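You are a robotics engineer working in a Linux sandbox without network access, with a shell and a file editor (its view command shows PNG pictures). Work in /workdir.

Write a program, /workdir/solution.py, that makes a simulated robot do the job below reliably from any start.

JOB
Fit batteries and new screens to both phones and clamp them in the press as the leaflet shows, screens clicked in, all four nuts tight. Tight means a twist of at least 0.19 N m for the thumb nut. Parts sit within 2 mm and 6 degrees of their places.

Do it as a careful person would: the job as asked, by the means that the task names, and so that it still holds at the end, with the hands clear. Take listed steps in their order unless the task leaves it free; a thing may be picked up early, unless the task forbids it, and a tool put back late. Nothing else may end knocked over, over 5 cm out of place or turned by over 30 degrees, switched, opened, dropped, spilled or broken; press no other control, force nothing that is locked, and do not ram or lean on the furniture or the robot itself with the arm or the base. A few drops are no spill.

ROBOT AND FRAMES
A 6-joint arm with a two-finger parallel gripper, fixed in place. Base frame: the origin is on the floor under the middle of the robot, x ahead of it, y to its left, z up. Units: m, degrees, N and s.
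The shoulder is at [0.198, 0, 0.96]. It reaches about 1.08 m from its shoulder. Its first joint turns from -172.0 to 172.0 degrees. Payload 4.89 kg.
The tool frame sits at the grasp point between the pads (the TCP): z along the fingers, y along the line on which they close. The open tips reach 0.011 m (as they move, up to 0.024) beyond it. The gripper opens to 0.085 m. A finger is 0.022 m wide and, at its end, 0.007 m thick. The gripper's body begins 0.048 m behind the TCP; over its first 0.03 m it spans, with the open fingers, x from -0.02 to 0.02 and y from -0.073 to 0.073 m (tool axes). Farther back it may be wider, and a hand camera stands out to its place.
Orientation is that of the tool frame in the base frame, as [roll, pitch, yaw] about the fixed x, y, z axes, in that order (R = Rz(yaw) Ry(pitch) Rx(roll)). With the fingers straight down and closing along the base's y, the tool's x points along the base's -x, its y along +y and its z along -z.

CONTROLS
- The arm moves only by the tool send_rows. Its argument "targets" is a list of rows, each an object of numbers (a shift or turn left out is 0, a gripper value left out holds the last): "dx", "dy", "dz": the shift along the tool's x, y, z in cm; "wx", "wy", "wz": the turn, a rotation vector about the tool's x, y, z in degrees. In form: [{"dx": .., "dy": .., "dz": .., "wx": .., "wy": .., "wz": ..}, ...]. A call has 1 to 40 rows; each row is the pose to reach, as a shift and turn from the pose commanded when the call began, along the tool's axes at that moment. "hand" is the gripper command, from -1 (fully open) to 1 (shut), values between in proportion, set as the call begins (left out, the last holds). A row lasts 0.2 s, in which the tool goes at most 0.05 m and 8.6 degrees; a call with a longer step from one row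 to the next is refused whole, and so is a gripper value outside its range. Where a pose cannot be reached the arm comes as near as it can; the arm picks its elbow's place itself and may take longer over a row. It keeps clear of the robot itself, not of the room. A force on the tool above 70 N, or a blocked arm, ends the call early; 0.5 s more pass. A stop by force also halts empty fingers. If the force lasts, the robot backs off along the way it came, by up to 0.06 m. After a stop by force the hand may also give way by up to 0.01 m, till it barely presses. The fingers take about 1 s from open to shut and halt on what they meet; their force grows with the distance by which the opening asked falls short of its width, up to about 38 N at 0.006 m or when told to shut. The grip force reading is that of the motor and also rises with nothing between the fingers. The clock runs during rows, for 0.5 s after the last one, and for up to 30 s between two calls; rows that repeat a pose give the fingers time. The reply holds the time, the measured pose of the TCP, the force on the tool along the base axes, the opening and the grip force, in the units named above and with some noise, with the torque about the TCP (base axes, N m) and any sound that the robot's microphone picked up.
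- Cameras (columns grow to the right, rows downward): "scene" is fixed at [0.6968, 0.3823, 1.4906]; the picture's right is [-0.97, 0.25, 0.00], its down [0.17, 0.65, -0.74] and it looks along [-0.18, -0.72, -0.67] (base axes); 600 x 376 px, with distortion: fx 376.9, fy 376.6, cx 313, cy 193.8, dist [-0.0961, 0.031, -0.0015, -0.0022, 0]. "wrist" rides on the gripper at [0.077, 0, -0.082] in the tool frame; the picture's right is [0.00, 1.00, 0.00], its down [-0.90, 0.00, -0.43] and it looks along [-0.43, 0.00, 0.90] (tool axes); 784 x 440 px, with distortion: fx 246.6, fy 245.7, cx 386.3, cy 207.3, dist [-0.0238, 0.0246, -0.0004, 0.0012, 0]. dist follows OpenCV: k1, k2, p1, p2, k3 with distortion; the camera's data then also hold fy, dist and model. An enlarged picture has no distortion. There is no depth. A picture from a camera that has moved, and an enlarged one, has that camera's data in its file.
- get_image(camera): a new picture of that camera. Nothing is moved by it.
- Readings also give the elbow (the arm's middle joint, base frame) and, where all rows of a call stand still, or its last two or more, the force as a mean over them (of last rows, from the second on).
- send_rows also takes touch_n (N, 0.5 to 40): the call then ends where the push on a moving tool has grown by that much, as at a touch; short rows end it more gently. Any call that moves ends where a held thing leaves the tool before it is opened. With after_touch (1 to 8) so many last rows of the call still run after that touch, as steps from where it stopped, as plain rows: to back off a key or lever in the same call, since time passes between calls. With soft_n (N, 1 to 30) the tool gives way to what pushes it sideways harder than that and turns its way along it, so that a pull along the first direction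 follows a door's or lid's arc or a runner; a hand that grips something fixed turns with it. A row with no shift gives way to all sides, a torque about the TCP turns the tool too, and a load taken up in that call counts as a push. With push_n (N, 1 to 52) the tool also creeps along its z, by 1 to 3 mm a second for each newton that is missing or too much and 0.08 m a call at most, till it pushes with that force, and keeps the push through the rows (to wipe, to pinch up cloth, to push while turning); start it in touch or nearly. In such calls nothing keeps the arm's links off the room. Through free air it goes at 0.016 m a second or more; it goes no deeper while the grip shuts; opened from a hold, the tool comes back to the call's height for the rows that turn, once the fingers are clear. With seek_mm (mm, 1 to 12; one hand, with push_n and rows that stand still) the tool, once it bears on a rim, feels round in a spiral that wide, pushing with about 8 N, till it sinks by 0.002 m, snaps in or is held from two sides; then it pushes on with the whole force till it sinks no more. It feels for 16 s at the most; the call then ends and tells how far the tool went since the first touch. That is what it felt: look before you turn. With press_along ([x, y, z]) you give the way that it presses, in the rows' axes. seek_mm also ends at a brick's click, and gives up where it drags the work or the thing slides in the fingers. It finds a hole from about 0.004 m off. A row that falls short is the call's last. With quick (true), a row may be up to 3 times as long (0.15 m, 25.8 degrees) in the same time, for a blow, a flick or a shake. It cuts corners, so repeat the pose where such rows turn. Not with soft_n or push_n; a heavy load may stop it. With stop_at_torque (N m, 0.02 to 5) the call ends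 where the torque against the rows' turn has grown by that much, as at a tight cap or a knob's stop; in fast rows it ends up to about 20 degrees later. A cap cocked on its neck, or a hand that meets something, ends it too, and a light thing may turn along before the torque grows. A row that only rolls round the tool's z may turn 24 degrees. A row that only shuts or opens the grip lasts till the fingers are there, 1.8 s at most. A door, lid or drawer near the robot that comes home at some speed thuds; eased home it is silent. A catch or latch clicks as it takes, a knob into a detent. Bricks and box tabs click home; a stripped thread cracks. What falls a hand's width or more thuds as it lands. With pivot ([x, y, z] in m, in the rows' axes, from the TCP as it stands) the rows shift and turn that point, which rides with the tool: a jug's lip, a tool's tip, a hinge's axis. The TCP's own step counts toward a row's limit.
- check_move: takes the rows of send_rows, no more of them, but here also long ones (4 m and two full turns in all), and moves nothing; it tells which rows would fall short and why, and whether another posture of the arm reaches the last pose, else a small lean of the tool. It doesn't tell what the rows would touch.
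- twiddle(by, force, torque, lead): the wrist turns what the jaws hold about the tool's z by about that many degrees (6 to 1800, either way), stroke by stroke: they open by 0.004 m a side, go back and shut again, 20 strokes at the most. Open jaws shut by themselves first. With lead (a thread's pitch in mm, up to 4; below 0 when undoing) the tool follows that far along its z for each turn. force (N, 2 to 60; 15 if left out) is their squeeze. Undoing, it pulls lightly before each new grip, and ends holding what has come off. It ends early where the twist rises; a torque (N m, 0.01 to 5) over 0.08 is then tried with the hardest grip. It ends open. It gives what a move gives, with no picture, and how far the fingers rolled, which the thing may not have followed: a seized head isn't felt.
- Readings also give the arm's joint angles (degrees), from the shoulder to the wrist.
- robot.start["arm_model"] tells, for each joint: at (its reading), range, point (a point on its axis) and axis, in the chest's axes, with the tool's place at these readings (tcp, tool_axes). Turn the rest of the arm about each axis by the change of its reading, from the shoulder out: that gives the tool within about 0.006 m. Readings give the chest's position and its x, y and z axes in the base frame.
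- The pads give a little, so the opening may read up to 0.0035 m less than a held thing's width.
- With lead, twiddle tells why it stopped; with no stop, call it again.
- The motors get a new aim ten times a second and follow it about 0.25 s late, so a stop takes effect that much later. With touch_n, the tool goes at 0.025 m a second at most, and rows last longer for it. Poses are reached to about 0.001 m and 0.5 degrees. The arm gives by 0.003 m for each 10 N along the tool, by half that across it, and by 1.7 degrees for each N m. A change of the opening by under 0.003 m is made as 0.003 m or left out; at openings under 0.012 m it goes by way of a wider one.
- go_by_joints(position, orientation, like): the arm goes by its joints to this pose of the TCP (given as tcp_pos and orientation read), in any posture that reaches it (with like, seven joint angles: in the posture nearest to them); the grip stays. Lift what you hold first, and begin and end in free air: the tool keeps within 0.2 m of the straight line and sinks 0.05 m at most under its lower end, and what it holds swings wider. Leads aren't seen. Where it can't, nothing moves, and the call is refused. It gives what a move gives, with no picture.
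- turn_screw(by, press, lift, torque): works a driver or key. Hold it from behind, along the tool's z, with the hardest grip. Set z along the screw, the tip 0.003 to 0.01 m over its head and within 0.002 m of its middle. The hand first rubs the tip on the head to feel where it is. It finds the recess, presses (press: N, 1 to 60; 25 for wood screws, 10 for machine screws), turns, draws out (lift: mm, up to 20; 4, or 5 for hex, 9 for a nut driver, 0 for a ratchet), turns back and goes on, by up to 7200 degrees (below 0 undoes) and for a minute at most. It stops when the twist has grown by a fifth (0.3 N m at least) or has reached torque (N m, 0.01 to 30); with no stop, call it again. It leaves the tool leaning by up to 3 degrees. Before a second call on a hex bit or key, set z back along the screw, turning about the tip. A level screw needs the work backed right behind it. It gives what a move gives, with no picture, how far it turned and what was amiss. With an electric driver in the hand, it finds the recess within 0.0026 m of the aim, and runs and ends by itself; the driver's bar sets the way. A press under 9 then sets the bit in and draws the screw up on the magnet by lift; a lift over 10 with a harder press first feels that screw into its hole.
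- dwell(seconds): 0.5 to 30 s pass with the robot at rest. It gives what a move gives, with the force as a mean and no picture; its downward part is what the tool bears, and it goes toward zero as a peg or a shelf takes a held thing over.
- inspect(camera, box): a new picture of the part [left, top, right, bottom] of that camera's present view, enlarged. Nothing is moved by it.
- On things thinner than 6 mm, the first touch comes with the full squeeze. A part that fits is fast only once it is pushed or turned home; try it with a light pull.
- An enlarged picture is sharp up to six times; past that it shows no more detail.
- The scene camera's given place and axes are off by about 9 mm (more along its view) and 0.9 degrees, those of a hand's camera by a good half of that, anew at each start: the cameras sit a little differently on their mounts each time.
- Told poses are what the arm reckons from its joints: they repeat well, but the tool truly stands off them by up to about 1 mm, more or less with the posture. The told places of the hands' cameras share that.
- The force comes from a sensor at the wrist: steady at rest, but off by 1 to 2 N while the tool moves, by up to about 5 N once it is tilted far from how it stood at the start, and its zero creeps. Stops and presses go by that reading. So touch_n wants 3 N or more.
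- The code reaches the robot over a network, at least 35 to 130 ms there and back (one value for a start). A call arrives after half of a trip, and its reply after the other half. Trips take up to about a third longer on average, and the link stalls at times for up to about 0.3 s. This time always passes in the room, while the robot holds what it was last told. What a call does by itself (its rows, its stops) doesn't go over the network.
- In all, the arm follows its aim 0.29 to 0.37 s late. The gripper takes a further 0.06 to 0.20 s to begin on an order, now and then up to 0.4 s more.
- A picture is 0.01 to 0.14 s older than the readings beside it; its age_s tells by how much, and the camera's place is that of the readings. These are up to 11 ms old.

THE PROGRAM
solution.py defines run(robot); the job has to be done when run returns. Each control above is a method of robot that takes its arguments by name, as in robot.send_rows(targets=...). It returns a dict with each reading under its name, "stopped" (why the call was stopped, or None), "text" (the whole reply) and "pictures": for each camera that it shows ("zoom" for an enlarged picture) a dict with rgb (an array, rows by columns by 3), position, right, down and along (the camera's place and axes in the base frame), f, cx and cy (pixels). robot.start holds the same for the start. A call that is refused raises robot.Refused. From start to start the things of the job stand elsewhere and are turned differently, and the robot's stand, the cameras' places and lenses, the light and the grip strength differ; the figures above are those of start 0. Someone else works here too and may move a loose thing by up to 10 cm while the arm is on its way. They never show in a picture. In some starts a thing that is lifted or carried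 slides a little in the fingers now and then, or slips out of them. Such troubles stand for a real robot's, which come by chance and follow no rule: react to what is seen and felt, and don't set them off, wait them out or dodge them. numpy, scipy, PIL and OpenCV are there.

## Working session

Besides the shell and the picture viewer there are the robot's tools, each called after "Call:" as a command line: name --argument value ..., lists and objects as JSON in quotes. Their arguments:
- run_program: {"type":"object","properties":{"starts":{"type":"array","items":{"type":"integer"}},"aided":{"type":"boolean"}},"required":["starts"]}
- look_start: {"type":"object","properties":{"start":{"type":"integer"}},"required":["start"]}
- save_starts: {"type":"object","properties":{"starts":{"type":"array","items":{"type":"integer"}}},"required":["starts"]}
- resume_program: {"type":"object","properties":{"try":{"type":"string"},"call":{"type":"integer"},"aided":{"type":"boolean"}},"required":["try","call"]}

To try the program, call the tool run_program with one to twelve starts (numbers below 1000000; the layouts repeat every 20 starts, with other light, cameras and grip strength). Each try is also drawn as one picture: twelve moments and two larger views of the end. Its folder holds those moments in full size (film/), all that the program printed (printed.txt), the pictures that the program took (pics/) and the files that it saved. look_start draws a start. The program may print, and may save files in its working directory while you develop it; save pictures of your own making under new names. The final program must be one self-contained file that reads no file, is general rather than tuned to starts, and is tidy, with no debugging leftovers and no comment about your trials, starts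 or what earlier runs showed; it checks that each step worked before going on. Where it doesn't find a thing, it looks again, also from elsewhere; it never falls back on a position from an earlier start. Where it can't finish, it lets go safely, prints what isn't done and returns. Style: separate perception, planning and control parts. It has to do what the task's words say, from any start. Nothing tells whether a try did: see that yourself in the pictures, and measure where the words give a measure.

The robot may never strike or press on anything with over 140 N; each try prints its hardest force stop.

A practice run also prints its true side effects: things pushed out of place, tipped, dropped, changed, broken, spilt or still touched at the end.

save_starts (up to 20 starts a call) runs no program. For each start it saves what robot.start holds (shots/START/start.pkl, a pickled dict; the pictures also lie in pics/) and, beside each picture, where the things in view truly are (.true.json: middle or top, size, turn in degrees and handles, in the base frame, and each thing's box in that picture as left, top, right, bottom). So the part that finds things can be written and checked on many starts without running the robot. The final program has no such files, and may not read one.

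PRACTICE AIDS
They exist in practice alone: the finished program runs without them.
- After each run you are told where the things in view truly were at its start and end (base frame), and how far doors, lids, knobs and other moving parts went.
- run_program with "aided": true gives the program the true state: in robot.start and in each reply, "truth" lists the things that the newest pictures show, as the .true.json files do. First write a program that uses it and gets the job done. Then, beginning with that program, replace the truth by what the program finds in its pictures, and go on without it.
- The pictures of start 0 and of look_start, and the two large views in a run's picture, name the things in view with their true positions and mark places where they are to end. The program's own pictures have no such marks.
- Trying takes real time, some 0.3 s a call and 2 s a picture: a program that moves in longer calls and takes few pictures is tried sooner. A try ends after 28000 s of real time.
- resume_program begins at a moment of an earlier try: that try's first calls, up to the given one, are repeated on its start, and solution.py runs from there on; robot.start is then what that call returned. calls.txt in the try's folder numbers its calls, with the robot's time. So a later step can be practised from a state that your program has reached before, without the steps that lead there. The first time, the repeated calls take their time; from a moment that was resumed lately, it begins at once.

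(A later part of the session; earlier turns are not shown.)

```bash
cd /workdir && cat src/c_perception.py
```

```text
# ======================================================================================
# Perception
# ======================================================================================

def picture_pose(picture):
    axes = np.stack([picture["right"], picture["down"], picture["along"]], axis=1)
    u, _, vt = np.linalg.svd(axes)
    return Pose(1000 * np.array(picture["position"]), u @ vt)


def sample(image, pixels):
    """The image's values at an array of (column, row) places with at least two dimensions."""
    return cv2.remap(image, pixels.astype(np.float32), None, cv2.INTER_LINEAR, borderMode=cv2.BORDER_REPLICATE)


class View:
    """An undistorted picture and the camera that took it.

    `error` is what the told camera data lack: a twist of the mount, a shift of the picture's
    centre and a change of the focal length, the last two in hundredths of the focal length.
    """

    def __init__(self, picture, error=np.zeros(9), tool=None, gap=FULL_GAP):
        self.picture, self.tool = picture, tool
        self.rgb = picture["rgb"].astype(np.float32)
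        self.told = picture_pose(picture)
        self.correct(error)
        self.clear = np.zeros(self.rgb.shape[:2], np.uint8)
        self.clear[2:-2, 2:-2] = 1
        if tool is not None:
            for hull in finger_hulls(gap):
                cv2.fillConvexPoly(self.clear, cv2.convexHull(self.project(tool @ hull).round().astype(np.int32)), 0)

    def correct(self, error):
        f = self.picture["f"]
        self.pose = self.told @ Pose.from_twist(error)
        self.centre = np.array([self.picture["cx"], self.picture["cy"]]) - 0.5 + f * error[6:8] / 100
        self.f = f * (1 + error[8] / 100)

    def project(self, points):
        seen = (points - self.pose.p) @ self.pose.R
        return self.centre + self.f * seen[..., :2] / np.maximum(seen[..., 2:], 1.0)

    def on_level(self, pixels, z):
        """Where the rays through these pixels meet the level z."""
        rays = np.c_[(pixels - self.centre) / self.f, np.ones(len(pixels))] @ self.pose.R.T
        return self.pose.p + rays * ((z - self.pose.p[2]) / np.minimum(rays[:, 2:], -0.05))

    def scale_at(self, point):
        """Pixels for each millimetre."""
        return self.f / max(1.0, (point - self.pose.p) @ self.pose.R[:, 2])

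    def shows(self, pixels):
        places = pixels.astype(np.float32).reshape(-1, pixels.shape[-2], 2)
        return cv2.remap(self.clear, places, None, cv2.INTER_NEAREST).reshape(pixels.shape[:-1]) > 0

    def colours(self, points):
        """The colours at those of the points that are in sight."""
        pixels = self.project(points)
        return sample(self.rgb, pixels[None])[0][self.shows(pixels)]


class Matches:
    """The edges of a picture that lie within `reach` millimetres of a shape's edges."""
    STEP, BLUR, FAINTEST = 0.33, 1.0, 1.2

    def __init__(self, view, edges, pose, reach):
        top, normals = pose @ edges.points, edges.normals @ pose.R.T
        pixels = view.project(top)
        along = view.project(top + 0.1 * np.cross(pose.R[:, 2], normals)) - pixels
        along /= np.linalg.norm(along, axis=1, keepdims=True) + 1e-9
        across = along[:, ::-1] * (1, -1)
        across *= np.sign(np.sum((view.project(top + 0.1 * normals) - pixels) * across, axis=1, keepdims=True))
        feet = edges.points - np.outer(edges.walls, (0, 0, 1))
        wall = np.maximum(0, np.sum((view.project(pose @ feet) - pixels) * across, axis=1))
        self.scale = view.scale_at(pose.p)
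        reach = max(1.5, reach * self.scale)

        offsets = np.arange(-reach - 2, min(wall.max(), 60) + reach + 2, self.STEP)
        lines = pixels[:, None] + across[:, None] * offsets[:, None]
        profiles = [sample(view.rgb, lines + k * along[:, None]) for k in (-2, -1, 0, 1, 2)]
        slope = gaussian_filter1d(np.mean(profiles, axis=0), self.BLUR / self.STEP, axis=1, order=1) / self.STEP
        skew = gaussian_filter1d(np.tensordot([-0.2, -0.1, 0, 0.1, 0.2], profiles, 1), self.BLUR / self.STEP, axis=1)
        strength = np.where(edges.tints.any(axis=1, keepdims=True),
                            -np.einsum("nsc,nc->ns", slope, edges.tints), np.sqrt(np.mean(slope ** 2, axis=2)))
        miss = np.minimum(abs(offsets), abs(offsets - wall[:, None]))
        peak = (strength >= np.roll(strength, 1, axis=1)) & (strength > np.roll(strength, -1, axis=1))
        peak &= (strength > self.FAINTEST) & (miss <= reach) & view.shows(lines)
        peak &= np.linalg.norm(skew, axis=2) < 0.5 * np.linalg.norm(slope, axis=2)
        merit = peak * np.sqrt(abs(strength)) * np.exp(-(miss / reach) ** 2)
        rows, best = np.arange(len(top)), merit.argmax(axis=1).clip(1, len(offsets) - 2)
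        before, at, after = (strength[rows, best + k] for k in (-1, 0, 1))
        offset = offsets[best] + self.STEP * (before - after) / (2 * np.minimum(before - 2 * at + after, -1e-6))

        self.in_sight = view.shows(pixels + 2 * across) & view.shows(pixels - 2 * across)
        self.found = found = self.in_sight & (merit[rows, best] > 0)
        on_foot = abs(offset - wall) < abs(offset)
        self.view, self.across = view, across[found]
        self.points = np.where(on_foot[:, None], feet, edges.points)[found]
        self.pixels = (pixels + across * offset[:, None])[found]
        self.weights = np.sqrt(at[found] / (at[found] + 5.0))

    def misses(self, pose):
        """By how many pixels the shape at this pose misses each edge."""
        return np.sum((self.view.project(pose @ self.points) - self.pixels) * self.across, axis=1)

    def agreement(self, pose):
        """The share of the shape's edges in sight that the picture confirms."""
        confirmed = np.sum(abs(self.misses(pose)) < max(0.8, 0.35 * self.scale))
        return confirmed / max(self.in_sight.sum(), 0.5 * len(self.in_sight))


def fit(views, edges, guess, doubt, reaches=(4.0, 2.0, 1.0, 0.5)):
    """The pose that lays the edges on the pictures best, and how well the pictures agree.

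    `doubt` is the spread of the guess: three shifts and three turns in the shape's own axes.
    """
    doubt, twist = np.array(doubt, float), np.zeros(6)
    for reach in reaches:
        matches = [Matches(view, edges, guess @ Pose.from_twist(twist), reach) for view in views]
        weights = np.concatenate([match.weights / max(0.4, 0.25 * reach * match.scale) for match in matches])

        def residuals(x):
            pose = guess @ Pose.from_twist(x)
            return np.r_[softened(np.concatenate([match.misses(pose) for match in matches]) * weights), x / doubt]

        twist = least_squares(residuals, twist, method="lm", xtol=1e-4, ftol=1e-4).x
    pose = guess @ Pose.from_twist(twist)
    return pose, float(np.mean([match.agreement(pose) for match in matches]))


def softened(misses):
    """Residuals whose squares grow only linearly for outliers."""
    return misses / np.sqrt(np.hypot(1, misses))


class EdgeMap:
    """A picture laid flat on the level z round a point, as edge strengths in eight directions."""
    DIRECTIONS = 8

    def __init__(self, view, centre, radius, cell):
        self.cell, count = cell, int(radius / cell)
        self.corner = np.array(centre, float) - (count * cell, count * cell, 0)
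        rows, columns = np.mgrid[:2 * count + 1, :2 * count + 1]
        pixels = view.project(self.corner + cell * np.dstack([columns, rows, 0 * rows]))
        flat = sample(cv2.GaussianBlur(view.rgb, (0, 0), max(0.5, 0.5 * cell * view.scale_at(centre))), pixels)
        self.clear = view.shows(pixels)
        dx, dy = (cv2.Sobel(np.sqrt(flat + 10), cv2.CV_32F, *order) / 8 for order in ((1, 0), (0, 1)))
        xx, yy, xy = np.mean(dx * dx, axis=2), np.mean(dy * dy, axis=2), np.mean(dx * dy, axis=2)
        size, double_angle = np.hypot(xx - yy, 2 * xy) ** 0.5, np.arctan2(2 * xy, xx - yy)
        strength = size ** 2 / (size ** 2 + 0.2 ** 2) * (cv2.erode(self.clear.astype(np.uint8), None) > 0)
        self.layers = []
        for direction in range(self.DIRECTIONS):
            layer = strength * np.maximum(0, np.cos(double_angle - 2 * np.pi * direction / self.DIRECTIONS)) ** 2
            self.layers.append((255 * (0.5 * layer + 0.5 * cv2.dilate(layer, None))).astype(np.uint8))

    def candidates(self, edges, yaws, count):
        """The level poses (at the map's height) where the edges find most support, best first."""
        pick = np.linspace(0, len(edges.points) - 1, min(72, len(edges.points))).astype(int)
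        points, normals = edges.points[pick] / self.cell, edges.normals[pick]
        pad = int(np.linalg.norm(points[:, :2], axis=1).max()) + 2
        layers, size = [np.pad(layer, pad).astype(np.uint16) for layer in self.layers], len(self.clear)
        best, best_yaw = np.zeros((size, size), np.uint16), np.zeros((size, size))
        for yaw in yaws:
            shifts = (points @ turn("z", yaw).T).round().astype(int) + pad
            angles = np.degrees(np.arctan2(normals[:, 1], normals[:, 0])) + yaw
            total = np.zeros_like(best)
            for (x, y, _), direction in zip(shifts, np.round(angles / 180 * self.DIRECTIONS).astype(int)):
                total += layers[direction % self.DIRECTIONS][y:y + size, x:x + size]
            best_yaw[total > best] = yaw
            best = np.maximum(best, total)
        rows, columns = np.nonzero((best == cv2.dilate(best, np.ones((7, 7)))) & self.clear & (best > 50 * len(pick)))
        order = np.argsort(-best[rows, columns].astype(int))[:count]
        return [Pose.level(self.corner + self.cell * np.array([x, y, 0]), best_yaw[y, x])
                for y, x in zip(rows[order], columns[order])]


class Camera:
    """The wrist camera."""

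    def __init__(self, robot, arm):
        self.robot, self.arm = robot, arm
        self.full = robot.start["pictures"]["wrist"]
        self.told_mount = arm.pose.inverse() @ picture_pose(self.full)
        self.error = np.zeros(9)

    @property
    def mount(self):
        return self.told_mount @ Pose.from_twist(self.error)

    def stand_to_see(self, target, heading, lean, distance):
        """The tool pose that shows a point in the middle of what the fingers leave free; at lean 0, from above."""
        tool = Pose(R=pointing_down(heading, lean + 13))
        camera = tool @ self.mount
        return Pose(target - camera @ (turn("x", 12.5) @ (0, 0, distance)), tool.R)

    def shoot(self, points=None):
        """Take a picture, enlarged so that it just holds the points."""
        size = np.array(self.full["rgb"].shape[1::-1], float)
        low, high = np.zeros(2), size
        if points is not None:
            seen = (self.arm.pose @ self.mount).inverse() @ points
            pixels = (self.full["cx"], self.full["cy"]) + self.full["f"] * seen[:, :2] / np.maximum(seen[:, 2:], 1.0)
            low, high = pixels.min(axis=0).clip(0, size), pixels.max(axis=0).clip(0, size)
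            half = size / 2 * np.clip(((high - low) / size).max(), 1 / 6, 1)
            middle = ((low + high) / 2).clip(half, size - half)
            low, high = np.maximum(middle - half, 0), np.minimum(middle + half, size)
        picture = self.robot.inspect(camera="wrist", box=[*map(float, low), *map(float, high)])["pictures"]["zoom"]
        return View(picture, self.error, picture_pose(picture) @ self.told_mount.inverse(), self.arm.gap)

    def calibrate(self, views, sightings):
        """Find the camera's error from several views of the press; return the press's pose."""
        matches = [Matches(view, LABELS, pose, 1.0) for view, pose in zip(views, sightings)]
        guess = Pose.level(sightings[0].p, sightings[0].yaw)
        doubt = np.array([10, 10, 10, 2, 2, 2, 0.5, 0.5, 0.5])

        def residuals(x):
            for view in views:
                view.correct(x[:9])
            misses = np.concatenate([match.misses(guess @ Pose.level(x[9:12], x[12])) for match in matches]) / 0.5
            return np.r_[softened(misses), x[:9] / doubt]

        x = least_squares(residuals, np.r_[self.error, np.zeros(4)], method="lm").x
        self.error = x[:9]
        return guess @ Pose.level(x[9:12], x[12]), float(np.median(abs(residuals(x)))) * 0.5


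def find_mat(robot):
    """The middle of the green work mat, from the scene camera; None if it shows none."""
    height, width = robot.start["pictures"]["scene"]["rgb"].shape[:2]
    view = View(robot.inspect(camera="scene", box=[0, 0, width, height])["pictures"]["zoom"])
    red, green, blue = cv2.split(view.rgb)
    rows, columns = np.nonzero((green > 1.2 * red) & (green > 1.1 * blue) & (green > 40))
    if len(rows) < 200:
        return None
    return np.median(view.on_level(np.c_[columns, rows], BENCH_HEIGHT), axis=0)


def find_press(view, near, radius):
    """The press, known by the gold and the blue label in its bays; None if the view doesn't show it."""
    for guess in EdgeMap(view, near, radius, 2.5).candidates(LABELS, range(0, 180, 4), 12):
        for half_turn in (0, 180):
            pose, agreement = fit([view], LABELS, guess @ Pose.level((0, 0, 0), half_turn),
                                  (20, 20, 20, 2, 2, 10), reaches=(6, 3, 1.5, 0.7))
            if agreement > 0.7:
                return pose
    return None


def find_leaflet(view, press):
    """The level pose of the middle of the leaflet's foot; None if the view doesn't show it."""
    xs = np.linspace(-LEAFLET_WIDTH / 2, LEAFLET_WIDTH / 2, 40)
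    foot = edges_of([(x, 0, 0) for x in xs] + [(x, 2, 0) for x in xs[[0, -1] * 5]],
                    [(0, -1, 0)] * 40 + [(-1, 0, 0), (1, 0, 0)] * 5, ANY, 0.0)
    guesses = EdgeMap(view, press @ (0, 220, MAT_LEVEL), 350, 2.0).candidates(foot, press.yaw + np.arange(-45, 45, 1.5), 12)
    fits = [fit([view], LEAFLET, guess @ Pose(R=turn("x", LEAFLET_SLOPE)), (20, 20, 20, 3, 3, 5), (20, 10, 5, 2, 1))
            for guess in guesses]
    pose, agreement = max(fits, key=lambda result: result[1], default=(None, 0))
    return Pose.level(pose.p, pose.yaw) if agreement > 0.6 else None


@dataclass(eq=False)
class Sighting:
    part: Part
    pose: Pose
    agreement: float


def recognise(views, part, guess, doubt, least=0.72):
    """The part near a guessed pose, or None if the pictures don't bear it out."""
    doubt = (*doubt[:5], doubt[5] if part.symmetry else 0.01)
    pose, agreement = fit(views, part.edges, guess, doubt)

    def colours_at(points):
        colours = views[0].colours(pose @ points)
        return colours if len(colours) else np.full((1, 3), np.nan)

    return Sighting(part, pose, agreement) if agreement > least and part.test(colours_at) else None


def on_plane(view, seen, plane):
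    """The pose of a part that has been seen, given that it rests on the plane of this pose."""
    x, y, _ = plane.inverse() @ seen.pose.p
    guess = plane @ Pose.level((x, y, 0), (plane.inverse() @ seen.pose).yaw)
    doubt = (3, 3, 0.01, 0.01, 0.01, 3 if seen.part.symmetry else 0.01)
    return fit([view], seen.part.edges, guess, doubt, reaches=(1.5, 1.0))[0]


def search(view, parts, centre, radius, level, yaw, least, doubt=(5, 5, 4, 2, 2, 5)):
    """The parts that lie about level round a point. Of poses that are alike, the one nearest `yaw` is told."""
    found, maps = [], {}
    for part in parts:
        top = level + part.size[2]
        if top not in maps:
            maps[top] = EdgeMap(view, (*centre[:2], top), radius, 1.25)
        yaws = yaw + np.arange(-90, 90, 3) if part.symmetry else [yaw]
        for candidate in maps[top].candidates(part.edges, yaws, 8 if part.symmetry else 16):
            for half_turn in (0, 180) if part.symmetry == 360 else (0,):
                seen = recognise([view], part, candidate @ Pose.level((0, 0, -part.size[2]), half_turn), doubt, least)
                if seen:
                    found.append(seen)
                    break
    return distinct(found)


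def distinct(sightings):
    """Of several sightings of the same thing, keep the best."""
    kept = []
    for seen in sorted(sightings, key=lambda seen: -seen.agreement):
        if all(other.part is not seen.part or length((other.pose.p - seen.pose.p)[:2]) > 0.7 * seen.part.size[0]
               for other in kept):
            kept.append(seen)
    return kept
```

```bash
cd /workdir && cat src/d_planning.py src/e_control.py
```

```text
# ======================================================================================
# Planning
# ======================================================================================

class Reach:
    """Tells from the lengths of the arm's links which tool poses it can take with its elbow still bent."""
    MARGIN = 14.0

    def __init__(self, start):
        model = start["arm_model"]
        points, axes = 1000 * np.array(model["point"]), np.array(model["axis"])
        self.hub = 1000 * np.array(start["chest position"]) + points[0]
        self.sideways = (points[5] - points[0]) @ axes[1]
        self.stretch = sum(length(np.cross(points[b] - points[a], axes[1])) for a, b in ((1, 3), (3, 4)))
        self.wrist = abs((points[6] - points[5]) @ axes[5])
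        self.hand = abs((1000 * np.array(model["tcp"]) - points[5]) @ axes[6])

    def allows(self, pose):
        wrist = pose.p - self.hand * pose.R[:, 2] - self.hub
        bearing = np.arctan2(wrist[1], wrist[0]) - np.arcsin(self.sideways / max(length(wrist[:2]), 200.0))
        normal = np.array([-np.sin(bearing), np.cos(bearing), 0])
        outwards = np.cross(pose.R[:, 2], normal)
        forearm_end = wrist - self.wrist * outwards / length(outwards)
        return length(np.cross(forearm_end, normal)) < self.stretch - self.MARGIN


class Solid:
    """A convex obstacle: a box in the frame `pose`, which one more plane may cut."""

    def __init__(self, pose, xs, ys, zs, cut=None):
        self.frame = pose.inverse()
        self.normals = np.r_[np.eye(3), -np.eye(3), [cut] if cut else np.zeros((0, 3))]
        self.limits = np.array([xs[1], ys[1], zs[1], -xs[0], -ys[0], -zs[0]] + [0] * bool(cut))

    def distances(self, points):
        return ((self.frame @ points) @ self.normals.T - self.limits).max(axis=1)


def solid_of(part, pose):
    (x, y, z) = part.corners()[-1]
    return Solid(pose, (-x, x), (-y, y), (0, z))


@dataclass
class Grasp:
    tool: Pose
    opening: float


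class Planner:
    """Chooses where the tool goes: within reach, and clear of the press, the leaflet and the surroundings."""
    FAR = 2000.0

    def __init__(self, reach, camera, press):
        self.reach, self.camera, self.press = reach, camera, press
        self.heading = press.yaw + 270
        self.leaflet = None
        x, y, far = PRESS_SIZE[0] / 2, PRESS_SIZE[1] / 2, self.FAR
        self.low = [Solid(press, (-x, x), (-y, y), (-far, 0))]
        self.low += [Solid(press @ Pose((bay, end, 0)), (-3, 3), (-3, 3), (0, STUD_HEIGHT))
                     for bay in (-BAY_OFFSET, BAY_OFFSET) for end in (-STUD_OFFSET, STUD_OFFSET)]
        self.tall = [Solid(press, (BENCH_END, far), (-far, far), (-far, far)),
                     Solid(press, (-far, far), (BENCH_BACK, far), (-far, far)),
                     Solid(press, (-far, NEIGHBOUR[0]), (NEIGHBOUR[1], far), (-far, 250))]

    def add_leaflet(self, pose):
        slope = np.radians(LEAFLET_SLOPE)
        self.leaflet = pose
        self.tall.append(Solid(pose, (-LEAFLET_WIDTH / 2 - 3, LEAFLET_WIDTH / 2 + 3), (-3, 300),
                               (-20, LEAFLET_HEIGHT * np.sin(slope) + 5), cut=(0, -np.sin(slope), np.cos(slope))))

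    @staticmethod
    def clearance(tool, gap, solids):
        spheres = hand_spheres(gap)
        return min((solid.distances(tool @ spheres[:, :3]) - spheres[:, 3]).min() for solid in solids)

    def viewpoint(self, target, distance, swing=0.0, lean=0.0):
        """A tool pose from which the camera sees the target: from straight above, or else as nearly as can be."""
        changes = [(more_swing, more_lean) for more_swing in range(-90, 91, 15) for more_lean in range(-45, 31, 5)]
        for more_swing, more_lean in sorted(changes, key=lambda change: abs(change[0]) + 5 * abs(change[1])):
            if abs(swing + more_swing) > 90:
                continue
            tool = self.camera.stand_to_see(target, self.heading + swing + more_swing, lean + more_lean, distance)
            sight = np.linspace(target, (tool @ self.camera.mount).p, 12)[1:]
            if (self.reach.allows(tool) and self.clearance(tool, FULL_GAP, self.tall + self.low) > 15
                    and min(solid.distances(sight).min() for solid in self.tall) > 5):
                return tool
        return None

    def grasps(self, part, pose, obstacles):
        """The ways to take a part that lies at this pose, best first."""
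        width, ranked = part.size[0], []
        swings = range(-90, 91, 15) if part.symmetry == 0 else [0]
        shifts = [0] if part.symmetry == 0 else np.linspace(-0.2, 0.2, 5) * part.size[1]
        for swing, shift, lean, spare in product(swings, shifts, range(-30, 31, 5), (12, 6)):
            R = pointing_down(270 + swing, lean)
            tips = np.array([0, shift, part.tips + (0 if part is NUT else 11 * abs(np.sin(np.radians(lean))))])
            tool = pose @ Pose(tips - R[:, 2] * tip_reach(width), R)
            cost = 0.02 * abs(swing) + 0.3 * abs(lean) + 0.1 * abs(shift) + 0.3 * (12 - spare)
            ranked.append((cost, tool, width + spare))
        rated = []
        for cost, tool, opening in ranked:
            if not (self.reach.allows(tool) and self.reach.allows(tool.raised(90))):
                continue
            near = min(self.clearance(tool, gap, self.low + obstacles) for gap in (opening, width))
            far = self.clearance(tool, opening, self.tall)
            if far > 2:
                rated.append((cost + 3 * max(0, 2.5 - near) + 0.7 * max(0, 15 - far), Grasp(tool, opening)))
        return [grasp for _, grasp in sorted(rated, key=lambda entry: entry[0])]

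    def route(self, start, goal, height):
        """Poses that lead from start to goal, no lower than `height` and round the front of the leaflet."""
        def way_out(pose):
            poses = [pose.at_height(max(pose.p[2], height))]
            if self.leaflet is not None:
                depth = (self.leaflet.inverse() @ pose.p)[1] + 70 - 0.55 * (poses[0].p[2] - height)
                if depth > 0:
                    poses.append(Pose(poses[0].p - depth * self.leaflet.R[:, 1], pose.R))
            return poses

        way = (start.inverse() @ goal).twist()
        if length((goal.p - start.p)[:2]) < 6 and length(way[3:]) < 6:
            return [goal]
        poses = [start] + way_out(start) + way_out(goal)[::-1] + [goal]
        return [b for a, b in zip(poses, poses[1:]) if length((a.inverse() @ b).twist()) > 0.5]


# ======================================================================================
# Control
# ======================================================================================

class Arm:
    """Moves the tool to poses in the base frame.

    Rows count from the commanded pose, which the readings show only to about a millimetre, so
    that pose is reckoned from the rows sent and corrected by the readings in a Kalman filter.
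    """
    SCATTER = np.array([0.32] * 3 + [0.15] * 3) ** 2
    MAX_ROWS = 40

    def __init__(self, robot):
        self.robot = robot
        self.take_reading(robot.start)

    def take_reading(self, reply):
        """Start the reckoning afresh from a reply."""
        self.reply = reply
        self.aim, self.doubt = self.pose, np.diag(2 * self.SCATTER)

    @property
    def pose(self):
        return Pose(1000 * np.array(self.reply["tcp_pos"]), turn("xyz", self.reply["orientation"]))

    @property
    def gap(self):
        return 1000 * self.reply["finger_gap"]

    @property
    def force(self):
        return np.array(self.reply.get("mean force", self.reply["wrist_force"]), float)

    @property
    def holds(self):
        return self.reply["grip_force"] > 4 and self.gap > 5

    def heard(self, sound):
        return sound in str(self.reply.get("heard", ""))

    def send(self, poses, gap=None, **options):
        """Run one row for each pose; tell whether the call was stopped."""
        steps = [(self.aim.inverse() @ pose).twist().round(1) for pose in poses]
        rows = [dict(zip(("dx", "dy", "dz", "wx", "wy", "wz"), map(float, [*step[:3] / 10, *step[3:]])))
                for step in steps]
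        if gap is not None:
            options["hand"] = float(np.clip(1 - 2 * gap / FULL_GAP, -1, 1))
        reply = self.robot.send_rows(targets=rows, **options)
        stop = reply["stopped"] or ("out of reach" if "short by" in reply["text"] else None)
        if stop and "touch_n" in options and "as much as was asked" in stop:
            self.reply = reply
            way = self.aim.R @ steps[-1][:3] / length(steps[-1][:3])
            self.aim = Pose(self.aim.p + way * (way @ (self.pose.p - self.aim.p)), self.aim.R)
            self.doubt[:3, :3] += np.outer(way, way) * self.SCATTER[0]
        elif stop or "push_n" in options:
            self.take_reading(reply)
        else:
            self.reply = reply
            self.reckon(steps[-1])
        return bool(stop)

    def reckon(self, step):
        shift = self.aim.R @ step[:3]
        self.aim = self.aim @ Pose.from_twist(step)
        spread = np.eye(6)
        spread[:3, 3:] = np.radians(np.cross(np.eye(3), shift)).T
        self.doubt = spread @ self.doubt @ spread.T + np.diag(0.01 * self.SCATTER)
        moved = np.array([length(shift[:2]) > 3] * 2 + [abs(shift[2]) > 3] + [length(step[3:]) > 1.5] * 3)
        if moved.any():
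            error = Pose(self.pose.p - self.aim.p, self.pose.R @ self.aim.R.T).twist()
            seen = np.eye(6)[moved]
            gain = self.doubt @ seen.T @ np.linalg.inv(seen @ self.doubt @ seen.T + np.diag(self.SCATTER[moved]))
            fix = Pose.from_twist(gain @ error[moved])
            self.aim = Pose(self.aim.p + fix.p, fix.R @ self.aim.R)
            self.doubt -= gain @ seen @ self.doubt

    def move(self, goal, step=40.0, **options):
        """Go straight to a pose, `step` millimetres a row; tell whether the way was cut short."""
        while True:
            way = (self.aim.inverse() @ goal).twist()
            count = max(1, int(np.ceil(max(length(way[:3]) / step, length(way[3:]) / 8.0))))
            poses = [self.aim @ Pose.from_twist(way * row / count) for row in range(1, min(count + 1, self.MAX_ROWS))]
            if self.send(poses + poses[-1:], **options):
                return True
            if count < self.MAX_ROWS:
                return False

    def grip(self, gap):
        self.send([self.aim] * 3, gap=gap)

    def lower(self, goal, force=6.0):
        """Creep to a pose; tell whether something was touched on the way."""
        return self.move(goal, step=1.0, touch_n=force)

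    def twiddle(self, angle, torque):
        """Screw on what is between the jaws; return how far the fingers rolled and whether the torque was reached."""
        self.take_reading(self.robot.twiddle(by=float(angle), force=15.0, torque=torque, lead=THREAD_PITCH))
        return abs(self.reply.get("fingers rolled", 0.0)), "rose to the torque" in str(self.reply["stopped"])
```

```bash
cd /workdir && cat src/f_job.py
```

```text
# ======================================================================================
# The job
# ======================================================================================

@dataclass(frozen=True)
class Step:
    """A part and where it goes: x, y and the height of its underside in the frame of the press."""
    part: Part
    place: tuple
    entry: float        # how high above its place it is lined up
    slack: float        # how far above its place it may come to rest in the fingers
    release: float      # by how much the fingers open to let it go

    def __str__(self):
        end = {0: "", 1: " at the back", -1: " at the front"}[int(np.sign(self.place[1])) * (self.part.symmetry == 0)]
        return f"{self.part.name}{end} in the {'gold' if self.place[0] < 0 else 'blue'} bay"


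BAYS = (-BAY_OFFSET, BAY_OFFSET)
STUDS = [(bay, end) for bay in BAYS for end in (-STUD_OFFSET, STUD_OFFSET)]
NUT_SEAT, TIGHTENING_TORQUE = 23.0, 0.28
STEPS = ([Step(body, (bay, 0, 0), 9, 2.0, 6) for body, bay in zip((GOLD_BODY, BLUE_BODY), BAYS)]
         + [Step(BATTERY, (bay, -9, 1.5), 8, 3.5, 4) for bay in BAYS]
         + [Step(screen, (bay, 0, 7), 6, 2.5, 6) for screen, bay in zip((WHITE_SCREEN, BLACK_SCREEN), BAYS)]
         + [Step(PAD, (bay, 0, 8), 6, 2.5, 6) for bay in BAYS]
         + [Step(PLATE, (bay, 0, 13), 24, 3.0, 6) for bay in BAYS]
         + [Step(WASHER, (*stud, 21), 16, 7.0, 6) for stud in STUDS]
         + [Step(NUT, (*stud, 29.5), 8, 2.2, 8) for stud in STUDS])


@dataclass
class Hold:
    """How a part lies in the tool's frame, and the pose that the camera makes out for it then."""
    pose: Pose
    look: Pose


SURVEYS = ([(x, y, 390, 0) for x, y in ((-330, -90), (-330, 140), (0, 100), (330, 140), (330, -90), (0, -100))],
           [(x, y, 290, 25) for x, ys in ((-440, (-130, 60, 250)), (-220, (250, 60, -130)), (0, (-130, 60)),
                                          (220, (-130, 60, 250)), (440, (250, 60, -130))) for y in ys])


class Job:
    def __init__(self, robot):
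        self.robot = robot
        self.arm = Arm(robot)
        self.reach = Reach(robot.start)
        self.camera = Camera(robot, self.arm)
        self.press = self.planner = None
        self.loose = []         # sightings of parts that are still to be fitted
        self.done = []          # steps

    # ---- moving

    def go(self, goal, **options):
        """Travel through free air; tell whether the tool got there."""
        nuts_on = any(step.part is NUT for step in self.done)
        height = self.press.p[2] + tip_reach(0) + (56 if nuts_on else 44)
        return not any(self.arm.move(pose, **options) for pose in self.planner.route(self.arm.aim, goal, height))

    def look(self, target, distance, points, swing=0.0, lean=0.0):
        """A picture of the points, from a distance to the target; None if there is no place to take it from."""
        tool = self.planner.viewpoint(target, distance, swing, lean)
        if tool is None or not self.go(tool, gap=FULL_GAP):
            return None
        return self.camera.shoot(points)

    # ---- getting to know the bench

    def set_up(self):
        self.arm.move(self.arm.aim.at_height(max(self.arm.aim.p[2], BENCH_HEIGHT + 320)), gap=FULL_GAP)
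        self.press = self.find_press()
        self.planner = Planner(self.reach, self.camera, self.press)
        self.find_leaflet()
        self.calibrate()

    def find_press(self):
        mat = find_mat(self.robot)
        here = self.arm.aim.p
        bearing = np.degrees(np.arctan2(*(here if mat is None else mat)[1::-1]))
        for swing in (0, -25, 25, -50, 50, -80, 80):
            outwards = turn("z", bearing + swing)[:, 0]
            tool = Pose(560 * outwards + (0, 0, BENCH_HEIGHT + 340), pointing_down(bearing + swing + 180, 8))
            self.arm.move(tool)
            press = find_press(self.camera.shoot(), (*(650 * outwards[:2]), BENCH_HEIGHT), 450)
            if press is not None:
                return Pose.level(press.p, press.yaw)
        raise Trouble("the press was not found")

    def find_leaflet(self):
        for x, lean in ((0, -48), (-80, -40), (80, -40)):
            self.arm.move(self.camera.stand_to_see(self.press @ (x, 220, 70), self.planner.heading, lean, 400))
            leaflet = find_leaflet(self.camera.shoot(), self.press)
            if leaflet is not None:
                self.planner.add_leaflet(leaflet)
                return

    def calibrate(self):
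        """Look at the press from many sides to find where it is, and where the camera really sits."""
        views, sightings = [], []
        for swing, lean, distance in ((0, 0, 340), (0, -33, 260), (-45, -25, 200), (-80, 0, 300), (-30, 27, 240),
                                      (30, 27, 200), (80, 0, 200), (45, -25, 280), (0, -8, 190)):
            view = self.look(self.press.p, distance, self.press @ box_corners((-115, 115), (-105, 105), [0]), swing, lean)
            seen = view and find_press(view, self.press.p, 130)
            if seen:
                views.append(view)
                sightings.append(seen)
        if len(views) < 5:
            raise Trouble("the press could not be seen well enough")
        self.press, miss = self.camera.calibrate(views, sightings)
        leaflet, self.planner = self.planner.leaflet, Planner(self.reach, self.camera, self.press)
        if leaflet is not None:
            self.planner.add_leaflet(leaflet)

    # ---- finding parts

    def seat(self, step):
        return self.press @ Pose(step.place)

    def is_fitted(self, seen):
        offsets = [self.seat(step).p - seen.pose.p for step in self.done if step.part is seen.part]
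        return any(length(offset[:2]) < 0.3 * seen.part.size[0] for offset in offsets)

    def note(self, sightings):
        """Remember sightings, apart from those of parts that are already fitted."""
        self.loose = distinct(self.loose + [seen for seen in sightings if not self.is_fitted(seen)])

    def scan(self, parts, centre, distance, swing=0.0, levels=(-5,)):
        """Look over the bench round a point and note the parts of these kinds."""
        half = 0.46 * distance
        view = self.look(centre, distance, centre + box_corners([0], (-half, half), [0]) @ turn("z", self.press.yaw + swing).T, swing)
        for level in levels if view else ():
            self.note(search(view, parts, centre, 1.7 * half, self.press.p[2] + level, self.press.yaw, least=0.55))

    def survey(self, parts, stations, enough):
        for x, y, distance, swing in stations:
            if not enough():
                self.scan(parts, self.press @ (x, y, 0), distance, swing)

    def look_closely(self, part, pose, swing=0.0):
        """Look down on a part that is thought to lie at a pose; None if it isn't there."""
        view = self.look(pose @ (0, 0, part.size[2]), 150 + 0.35 * part.size[1], pose @ part.corners(25), swing)
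        found = search(view, [part], pose.p, part.size[1] / 2 + 30, pose.p[2], self.press.yaw, least=0.72,
                       doubt=(5, 5, 8, 6, 6, 5)) if view else []
        found = [seen for seen in found if not self.is_fitted(seen)]
        return min(found, key=lambda seen: length(seen.pose.p - pose.p), default=None)

    def locate(self, step):
        """The pose of a loose part for this step, seen from close above."""
        part, seat = step.part, self.seat(step)

        def rumours():
            return [seen for seen in self.loose if seen.part is part]

        for stations in (*SURVEYS, SURVEYS[0], []):
            while rumours():
                rumour = min(rumours(), key=lambda seen: length(seen.pose.p - seat.p) + 1000 * max(0, 0.85 - seen.agreement))
                self.loose.remove(rumour)
                seen = self.look_closely(part, rumour.pose)
                if seen:
                    return seen.pose
            self.survey([part], stations, enough=lambda: any(seen.agreement > 0.85 for seen in rumours()))
        raise Trouble(f"no {part.name} was found")

    def at_rest(self, pose):
        """The pose laid flat on the ribs, a board, the mat or the press if it is about so, else None."""
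        x, y, z = self.press.inverse() @ pose.p
        on_press = abs(x) < PRESS_SIZE[0] / 2 and abs(y) < PRESS_SIZE[1] / 2
        level = min([0.0] if on_press else [RIB_LEVEL, BOARD_LEVEL, MAT_LEVEL], key=lambda level: abs(level - z))
        return Pose.level(self.press @ (x, y, level), pose.yaw) if abs(level - z) < 2.5 else None

    # ---- handling

    def sight(self, part, guess, doubt, least=0.65):
        """Take a picture from where the hand is; return it and the part as it shows there."""
        view = self.camera.shoot(guess @ part.corners(10))
        return view, recognise([view], part, guess, doubt, least)

    def pick(self, part, pose):
        """Take the part; return how it lies in the fingers, or None if that failed."""
        flat = self.at_rest(pose) if pose.tilt < (3 if part.symmetry else 12) else None
        pose, doubt = (flat, (3, 3, 1, 0.3, 0.3, 3)) if flat else (pose, (3, 3, 3, 3, 3, 3))
        others = [solid_of(seen.part, seen.pose) for seen in self.loose if seen.agreement > 0.85]
        grasps = self.planner.grasps(part, pose, others)
        if not grasps:
            raise Trouble(f"the {part.name} lies out of reach")
        grasp, planned = grasps[0], grasps[0].tool.inverse() @ pose
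        if not self.go(grasp.tool.raised(part.size[2] + 14), gap=grasp.opening):
            return None
        view, seen = self.sight(part, pose, doubt)
        if seen is None:
            return None
        pose = on_plane(view, seen, flat) if flat else seen.pose
        tool = pose @ planned.inverse()
        self.arm.move(tool.raised(part.size[2] - part.tips + 4))
        self.arm.move(tool, step=2.5, touch_n=5.0)
        if self.arm.pose.p[2] - tool.p[2] + part.tips > 0.6 * part.size[2] + 0.5:
            return None
        self.arm.grip(part.size[0] - part.squeeze)
        if not self.arm.holds or abs(self.arm.gap - part.size[0] + 1) > 2.5:
            self.arm.grip(grasp.opening)
            return None
        view, seen = self.sight(part, pose, doubt, least=0.55)
        if seen and flat:
            pose = on_plane(view, seen, flat)
        hold = Hold(view.tool.inverse() @ pose, view.tool.inverse() @ (seen.pose if seen else pose))
        self.arm.move(self.arm.aim.raised(12), step=6.0)
        return hold if self.arm.holds else None

    def measure_hold(self, part, hold):
        """Look whether the part has slid in the fingers; return how it lies now."""
        view = self.camera.shoot(self.arm.pose @ hold.pose @ part.corners(10))
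        best = recognise([view], part, view.tool @ hold.look, (0.5, 0.5, 0.3, 0.3, 0.1, 0.3), least=0.5)
        for shift, pitch in ((0, 0), (6, 0), (-6, 0), (0, 7), (0, -7), (14, 0), (-14, 0), (0, 15), (0, -15)):
            if best and best.agreement > 0.85:
                break
            guess = view.tool @ hold.look @ Pose((0, shift, 0), turn("x", pitch))
            seen = recognise([view], part, guess, (1, 5, 2, 4 if part.symmetry else 0.3, 0.1, 0.5), least=0.55)
            if seen and (best is None or seen.agreement > best.agreement + 0.15):
                best = seen
        if best is None:
            return hold
        look = view.tool.inverse() @ best.pose
        slide = (hold.look.inverse() @ look).twist()
        if length(slide[:3]) < 0.8 and length(slide[3:]) < 1.0:
            return hold
        return Hold(look @ hold.look.inverse() @ hold.pose, look)

    def place(self, step, hold):
        """Set the held part in its place and let go; tell whether it got there in the fingers."""
        part, seat = step.part, self.seat(step)
        if part.symmetry == 0:
            seat = min((seat @ Pose.level((0, 0, 0), yaw) for yaw in range(-90, 91, 15)),
                       key=lambda pose: abs(wrap((pose @ hold.pose.inverse()).yaw - self.planner.heading)))
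        if not self.go(seat.raised(step.entry) @ hold.pose.inverse()) or not self.arm.holds:
            return False
        for offset in [(0, 0), (0, 0), *(size * turn("z", angle)[:2, 0] for size in (1.0, 2.0) for angle in (90, 270, 0, 180))]:
            hold = self.measure_hold(part, hold)
            tool = seat @ Pose((*offset, 0)) @ hold.pose.inverse()
            self.arm.move(tool.raised(step.entry))
            self.arm.lower(tool.raised(-2))
            self.short = self.arm.pose.p[2] - tool.p[2]
            if not self.arm.holds:
                return False
            if self.short < step.slack:
                break
            self.arm.move(tool.raised(step.entry), step=4.0)
        self.arm.grip(part.size[0] + step.release)
        self.arm.move(self.arm.aim.raised(step.entry + 10))
        return True

    def inspect_step(self, step):
        """How the part lies relative to its place, from above; None if it isn't seen there."""
        part, seat = step.part, self.seat(step)
        view = self.look(seat @ (0, 0, part.size[2]), 150 + 0.35 * part.size[1], seat @ part.corners(12))
        seen = view and recognise([view], part, seat, (2, 2, 0.5, 0.5, 0.5, 2), least=0.55)
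        return seen and seat.inverse() @ seen.pose

    def fingertips_at(self, point):
        """The upright tool pose with the shut fingertips at a point of the press's frame."""
        return self.press @ Pose(np.add(point, (0, 0, tip_reach(0))), pointing_down(270))

    def click_screen(self, step):
        """Press the screen home with the shut fingertips."""
        top = self.fingertips_at(np.add(step.place, (0, 0, step.part.size[2])))
        self.go(top.raised(8), gap=0.5)
        self.arm.lower(top.raised(-4), force=4.0)
        clicked = False
        while not clicked and self.arm.force[2] < 55:
            self.arm.send([self.arm.aim.raised(-2)] * 3)
            clicked = self.arm.heard("snap")
        self.arm.move(top.raised(15), step=8.0)
        return clicked

    # ---- nuts

    def turn_nut(self, step, play, angle, torque):
        """Screw on a nut that stands `play` over its washer; return the angle turned and whether the torque was reached."""
        tool = self.fingertips_at((*step.place[:2], NUT_SEAT + play + 5))
        self.go(tool.raised(16), gap=NUT.size[0] + 12)
        self.arm.move(tool, step=2.5, touch_n=5.0)
        result = self.arm.twiddle(angle, torque)
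        self.arm.move(self.arm.aim.raised(22))
        return result

    def nut_height(self, step, play):
        """Feel how far a nut stands over its washer; it does so by `play` at the most."""
        seated = self.fingertips_at((*step.place[:2], NUT_SEAT + NUT.size[2]))
        self.go(seated.raised(play + 5), gap=0.5)
        self.arm.lower(seated.raised(-3), force=4.0)
        height = self.arm.pose.p[2] - seated.p[2]
        self.arm.move(self.arm.aim.raised(8))
        return height

    def run_down(self, step):
        """Turn a nut until it is just clear of its washer; return its height over it."""
        play = self.nut_height(step, step.place[2] - NUT_SEAT)
        for _ in range(8):
            if play < 1.4:
                return play
            _, stopped = self.turn_nut(step, play, min(900.0, 360 * (play - 0.8) / THREAD_PITCH), 0.06)
            play = self.nut_height(step, play)
        raise Trouble(f"the {step} does not run down")

    def tighten(self, pair):
        """Tighten the two nuts of a plate by turns, so that the plate stays level."""
        for step in pair:
            self.run_down(step)
        for torque in (0.06, 0.15, TIGHTENING_TORQUE, TIGHTENING_TORQUE):
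            for step in pair:
                self.turn_nut(step, 0.0, 720, torque)
        for step in pair:
            self.nut_height(step, 2.0)

    def fit_part(self, step):
        for _ in range(5):
            pose = self.locate(step)
            hold = self.pick(step.part, pose)
            if hold is not None and self.place(step, hold):
                offset = self.inspect_step(step)
                if offset is not None and length(offset.p[:2]) < 2:
                    return
            self.scan([step.part], self.arm.pose.at_height(self.press.p[2]).p, 300, levels=(-1, -14, 10, 22))
        raise Trouble(f"the {step} could not be fitted")

    def assemble(self):
        self.survey(PARTS, SURVEYS[0], enough=lambda: False)
        for step in STEPS:
            self.fit_part(step)
            if step.part in (WHITE_SCREEN, BLACK_SCREEN) and not self.click_screen(step):
                raise Trouble(f"the {step} did not click in")
            self.done.append(step)

    def clamp(self):
        nuts = [step for step in STEPS if step.part is NUT]
        for pair in (nuts[:2], nuts[2:]):
            self.tighten(pair)
        self.arm.move(self.arm.aim.raised(80), gap=FULL_GAP)
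```

```bash
cd /workdir && cat tmp/hooks.py tmp/main1.py tmp/ano.py tmp/data.py; ls tmp runs
```

```text
import pickle as _pk, time as _time, traceback as _tb
np.set_printoptions(precision=2,suppress=True,linewidth=220)
_LOG=[]; _TAG=['']; _F=open('trace.txt','w'); _S=[None]; _J=[None]
def _say(*a): print(*a,file=_F,flush=True)
_STD=('clock','tcp_pos','orientation','wrist_force','ft_torque','finger_gap','grip_force','joint angles','elbow','chest position','chest axes',"joints allow a turn about the tool's z of",'mean force')
_LAST={}
def _watch(out,s,P):
    res=[]
    if P is None: return res
    tcp=Pose(1000*np.array(out['tcp_pos']),turn('xyz',out['orientation']))
    for t in out.get('truth') or []:
        c=1000*np.array(t['centre'])
        if out['grip_force']>4 and out['finger_gap']>0.005 and length(c-tcp@(0,0,20))<22 and abs(1000*t['size'][0]-1000*out['finger_gap'])<4:
            res.append(f"| {t['name'][:6]} {(tcp.inverse()@c).round(0)} t{t.get('tilt')}")
    return res
class _Spy:
    def __init__(s,r): s.r=r; s.start=r.start; s.Refused=r.Refused; s.truth=r.start.get('truth'); s.n=0; _S[0]=s; s.clock=0
    def __getattr__(s,name):
        f=getattr(s.r,name)
        def g(**kw):
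            out=f(**kw); s.n+=1
            if name=='inspect':
                s.truth=out.get('truth')
                _LOG.append(dict(tag=_TAG[0],call=s.n,camera=kw['camera'],picture={k:v for k,v in out['pictures']['zoom'].items() if k!='rgb'},truth=s.truth))
                _say(f'    #{s.n} picture {len(_LOG)-1}')
            else:
                s.clock=out['clock']
                extra=[l.replace("the force on the tool changed by as much as was asked; the commanded pose now lies on the row's line, as far along as the tool got",'touch') for l in out['text'].split('\n') if l.split(':')[0] not in _STD and not l.startswith('truth')]
                p=1000*np.array(out['tcp_pos']); P=_J[0].press if _J[0] else None
                if P is not None: p=P.inverse()@p
                tr=_watch(out,s,P)
                _say(f"    #{s.n} {out['clock']} {name[:4]} {({k:(round(v,2) if isinstance(v,float) else v) for k,v in kw.items() if k!='targets'})} p{p.round(1)} F{np.array(out.get('mean force',out['wrist_force'])).round(1)} T{out['ft_torque'][2]} gap {out['finger_gap']*1000:.1f}/{out['grip_force']}",*(['!!']+extra if extra else []),*tr)
            return out
        return g
def _fmt(x):
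    P=_J[0].press
    if isinstance(x,Pose): return str(x.twist())
    if isinstance(x,Sighting): return f'<{x.part.name} {(P.inverse()@x.pose).twist()} {x.agreement:.2f}>'
    if isinstance(x,Part): return x.name
    if isinstance(x,Hold): return f'{x.pose.twist()[:3]} look {(x.pose.inverse()@x.look).twist()}'
    if isinstance(x,Step): return str(x)
    if isinstance(x,(list,tuple)): return '['+', '.join(_fmt(y) for y in x[:6])+']'
    if isinstance(x,(View,)) or callable(x): return '.'
    return str(x.round(1) if isinstance(x,np.ndarray) else x)
def _trace(cls,name,rel=False):
    f=getattr(cls,name)
    def g(self,*a,**k):
        old=_TAG[0]; _TAG[0]=name+' '+(_fmt(a[0]) if a and isinstance(a[0],(Part,Step)) else ''); tag=_TAG[0]; t=_time.time()
        _say(f'> {tag} #{_S[0].n}')
        try: out=f(self,*a,**k)
        finally: _TAG[0]=old
        _say(f'< {tag}:',_fmt(_J[0].press.inverse()@out if rel and out is not None else out),f'({_time.time()-t:.0f}s)'); return out
    setattr(cls,name,g)
for _n in ('find_leaflet','calibrate','scan','look_closely','pick','measure_hold','place','inspect_step','click_screen','turn_nut','fit_part','tighten','run_down','nut_height','recover','feel','put_down','seat_battery','final_check'):
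    if hasattr(Job,_n): _trace(Job,_n)
_shoot=Camera.shoot
def _shoot2(self,*a,**k):
    v=_shoot(self,*a,**k); _LOG[-1].update(tool=(v.tool.p,v.tool.R),gap=self.arm.gap); return v
Camera.shoot=_shoot2
_rec=recognise
def recognise(view,part,guess,*a,**k):
    out=_rec(view,part,guess,*a,**k)
    if not _TAG[0].startswith(('scan','look_cl')):
        _LOG[-1].setdefault('fits',[]).append((part.name,(guess.p,guess.R),out and (out.pose.p,out.pose.R),out and out.agreement))
        _say('      fit',out and ((guess.inverse()@out.pose).twist(),round(float(out.agreement),2)))
    return out
_init=Job.__init__
def _init2(self,robot): _J[0]=self; _init(self,_Spy(robot))
Job.__init__=_init2
def _dump(job):
    _pk.dump(dict(log=_LOG,error=job.camera.error,press=None if job.press is None else (job.press.p,job.press.R),leaflet=job.planner and job.planner.leaflet and (job.planner.leaflet.p,job.planner.leaflet.R)),open('log.pkl','wb'))
def run(robot):
    t0=_time.time(); job=Job(robot)
    try:
        job.set_up(); _say('PRESS',job.press.p,job.press.yaw,job.camera.error,job.planner.leaflet and (job.press.inverse()@job.planner.leaflet).twist())
        job.assemble(); job.clamp()
    except Exception as e:
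        _say(_tb.format_exc()); print('FAILED',repr(e))
    finally:
        _dump(job); print(len(job.done),'steps; wall',round(_time.time()-t0))
import sys,re,glob
lim=int(sys.argv[2]) if len(sys.argv)>2 else 14
for d in sorted(glob.glob('runs/'+sys.argv[1]+'*')):
    out=[]; cur=''; nlow=0; L=open(d+'/trace.txt').read().split('\n'); call=''
    for k,l in enumerate(L):
        m=re.match(r'    #(\d+)',l)
        if m: call=m.group(1)
        if l.startswith('> place'): nlow=0
        if l.startswith('> '): cur=l[2:].split(' #')[0][:26]
        if l.startswith('> measure_hold'):
            nlow+=1
            if nlow==2: out.append(f'#{call} RETRY {cur}')
        if '!!' in l and 'touch' not in l.split('!!')[1] and 'rolled' not in l and 'heard: snap' not in l: out.append(f"#{call} {cur}: {l.split(' p[')[1].split(']')[0]} {l.split('!!')[1][:70]}")
        if re.match(r'< (pick|look_closely|inspect_step).*: None',l): out.append(f'#{call} '+l[2:].split(':')[0][:40]+' None')
        if l.startswith('INJECT') or l.startswith('NOTE'): out.append(f'#{call} '+l[:100])
        if re.match(r'< (place|click).*: False',l): out.append(f'#{call} '+l[2:].split(':')[0][:40]+' False')
    print('==',d[5:],open(d+'/printed.txt').read().strip().replace('\n',' | ')[-150:])
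    for o in out[:lim]: print('  ',o)
    if len(out)>lim: print('   ...',len(out))
import sys,pickle,glob,time,os; sys.path.insert(0,'/workdir/tmp')
from sol import *
np.set_printoptions(precision=2,suppress=True,linewidth=220)
class Run:
    def __init__(s,d):
        s.d=d; x=pickle.load(open(d+'/log.pkl','rb')); s.x=x; s.log=x['log']; s.error=x['error']; s.press=Pose(*x['press']) if x['press'] else None
        s.files=sorted(glob.glob(d+'/pics/*_zoom.png'),key=lambda f:int(os.path.basename(f).split('_')[0])); assert len(s.files)==len(s.log),(len(s.files),len(s.log))
    def idx(s,tag): return [i for i,l in enumerate(s.log) if l['tag'].startswith(tag) and l['camera']=='wrist']
    def view(s,i,error=None):
        l=s.log[i]; pic=dict(l['picture'],rgb=cv2.imread(s.files[i])[...,::-1])
        return View(pic,s.error if error is None else error,Pose(*l['tool']),l['gap'])
def montage(ims,cols,w,out='tmp/a.png',names=None):
    o=[]
    for k,im in enumerate(ims):
        im=cv2.resize(np.ascontiguousarray(im[...,::-1]).clip(0,255).astype(np.uint8),(w,int(im.shape[0]*w/im.shape[1])),interpolation=cv2.INTER_AREA)
        if names: cv2.putText(im,str(names[k]),(3,12),0,0.42,(0,0,0),3); cv2.putText(im,str(names[k]),(3,12),0,0.42,(0,255,255),1)
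        o.append(im)
    h=max(i.shape[0] for i in o); o=[np.pad(i,((0,h-i.shape[0]),(0,0),(0,0))) for i in o]
    while len(o)%cols: o.append(o[0]*0)
    cv2.imwrite(out,np.vstack([np.hstack(o[i:i+cols]) for i in range(0,len(o),cols)]))
def flat(v,pose,hx,hy,z,res):
    xs=np.arange(-hx,hx,res); ys=np.arange(hy,-hy,-res); X,Y=np.meshgrid(xs,ys)
    return sample(v.rgb,v.project(pose@np.dstack([X,Y,0*X+z])))
def tpose(t):
    c=1000*np.array(t['centre']); s=1000*np.array(t['size']); return Pose.level(c-(0,0,s[2]/2),t['yaw']),s
NAME={'gold phone body':GOLD_BODY,'blue phone body':BLUE_BODY,'slim battery':BATTERY,'white screen':WHITE_SCREEN,'black screen':BLACK_SCREEN,'silicone pad':PAD,'press plate':PLATE,'washer':WASHER,'thumb nut':NUT}
def draw(v,seen):
    im=v.rgb.clip(0,255).astype(np.uint8).copy()
    for s in seen:
        for q in v.project(s.pose@s.part.edges.points): cv2.circle(im,tuple(q.round().astype(int).tolist()),1,(255,0,255),-1)
    return im
runs:
002_start13
003_start0
004_start0
005_start0
006_start0
007_start0
008_start0
009_start0
010_start0
011_start0
012_start0
013_start0
014_start0
014_start1
014_start2
014_start5
015_start11
015_start12
015_start13
015_start15
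015_start18
015_start3
015_start7
015_start9
016_start0
017_start24
017_start38
017_start45
018_start20
018_start21
018_start22
018_start23
018_start24
018_start25
018_start26
018_start27
018_start28
018_start29
018_start30
018_start31
019_start20

tmp:
a.png
an.py
ano.py
b.png
ba.py
bad.py
c.png
col.py
collect.py
data.py
dims.py
exp1.py
feat.py
hooks.py
leaf.py
leaf2.py
lib0.py
lib1.py
lib2.py
m_scene0.png
m_scene1.png
m_wrist0.png
m_wrist1.png
main1.py
meas.py
pc.py
probe.py
sol.py
t1.py
t2.py
t3.py
t4.py
tab.py
x0.npy
```

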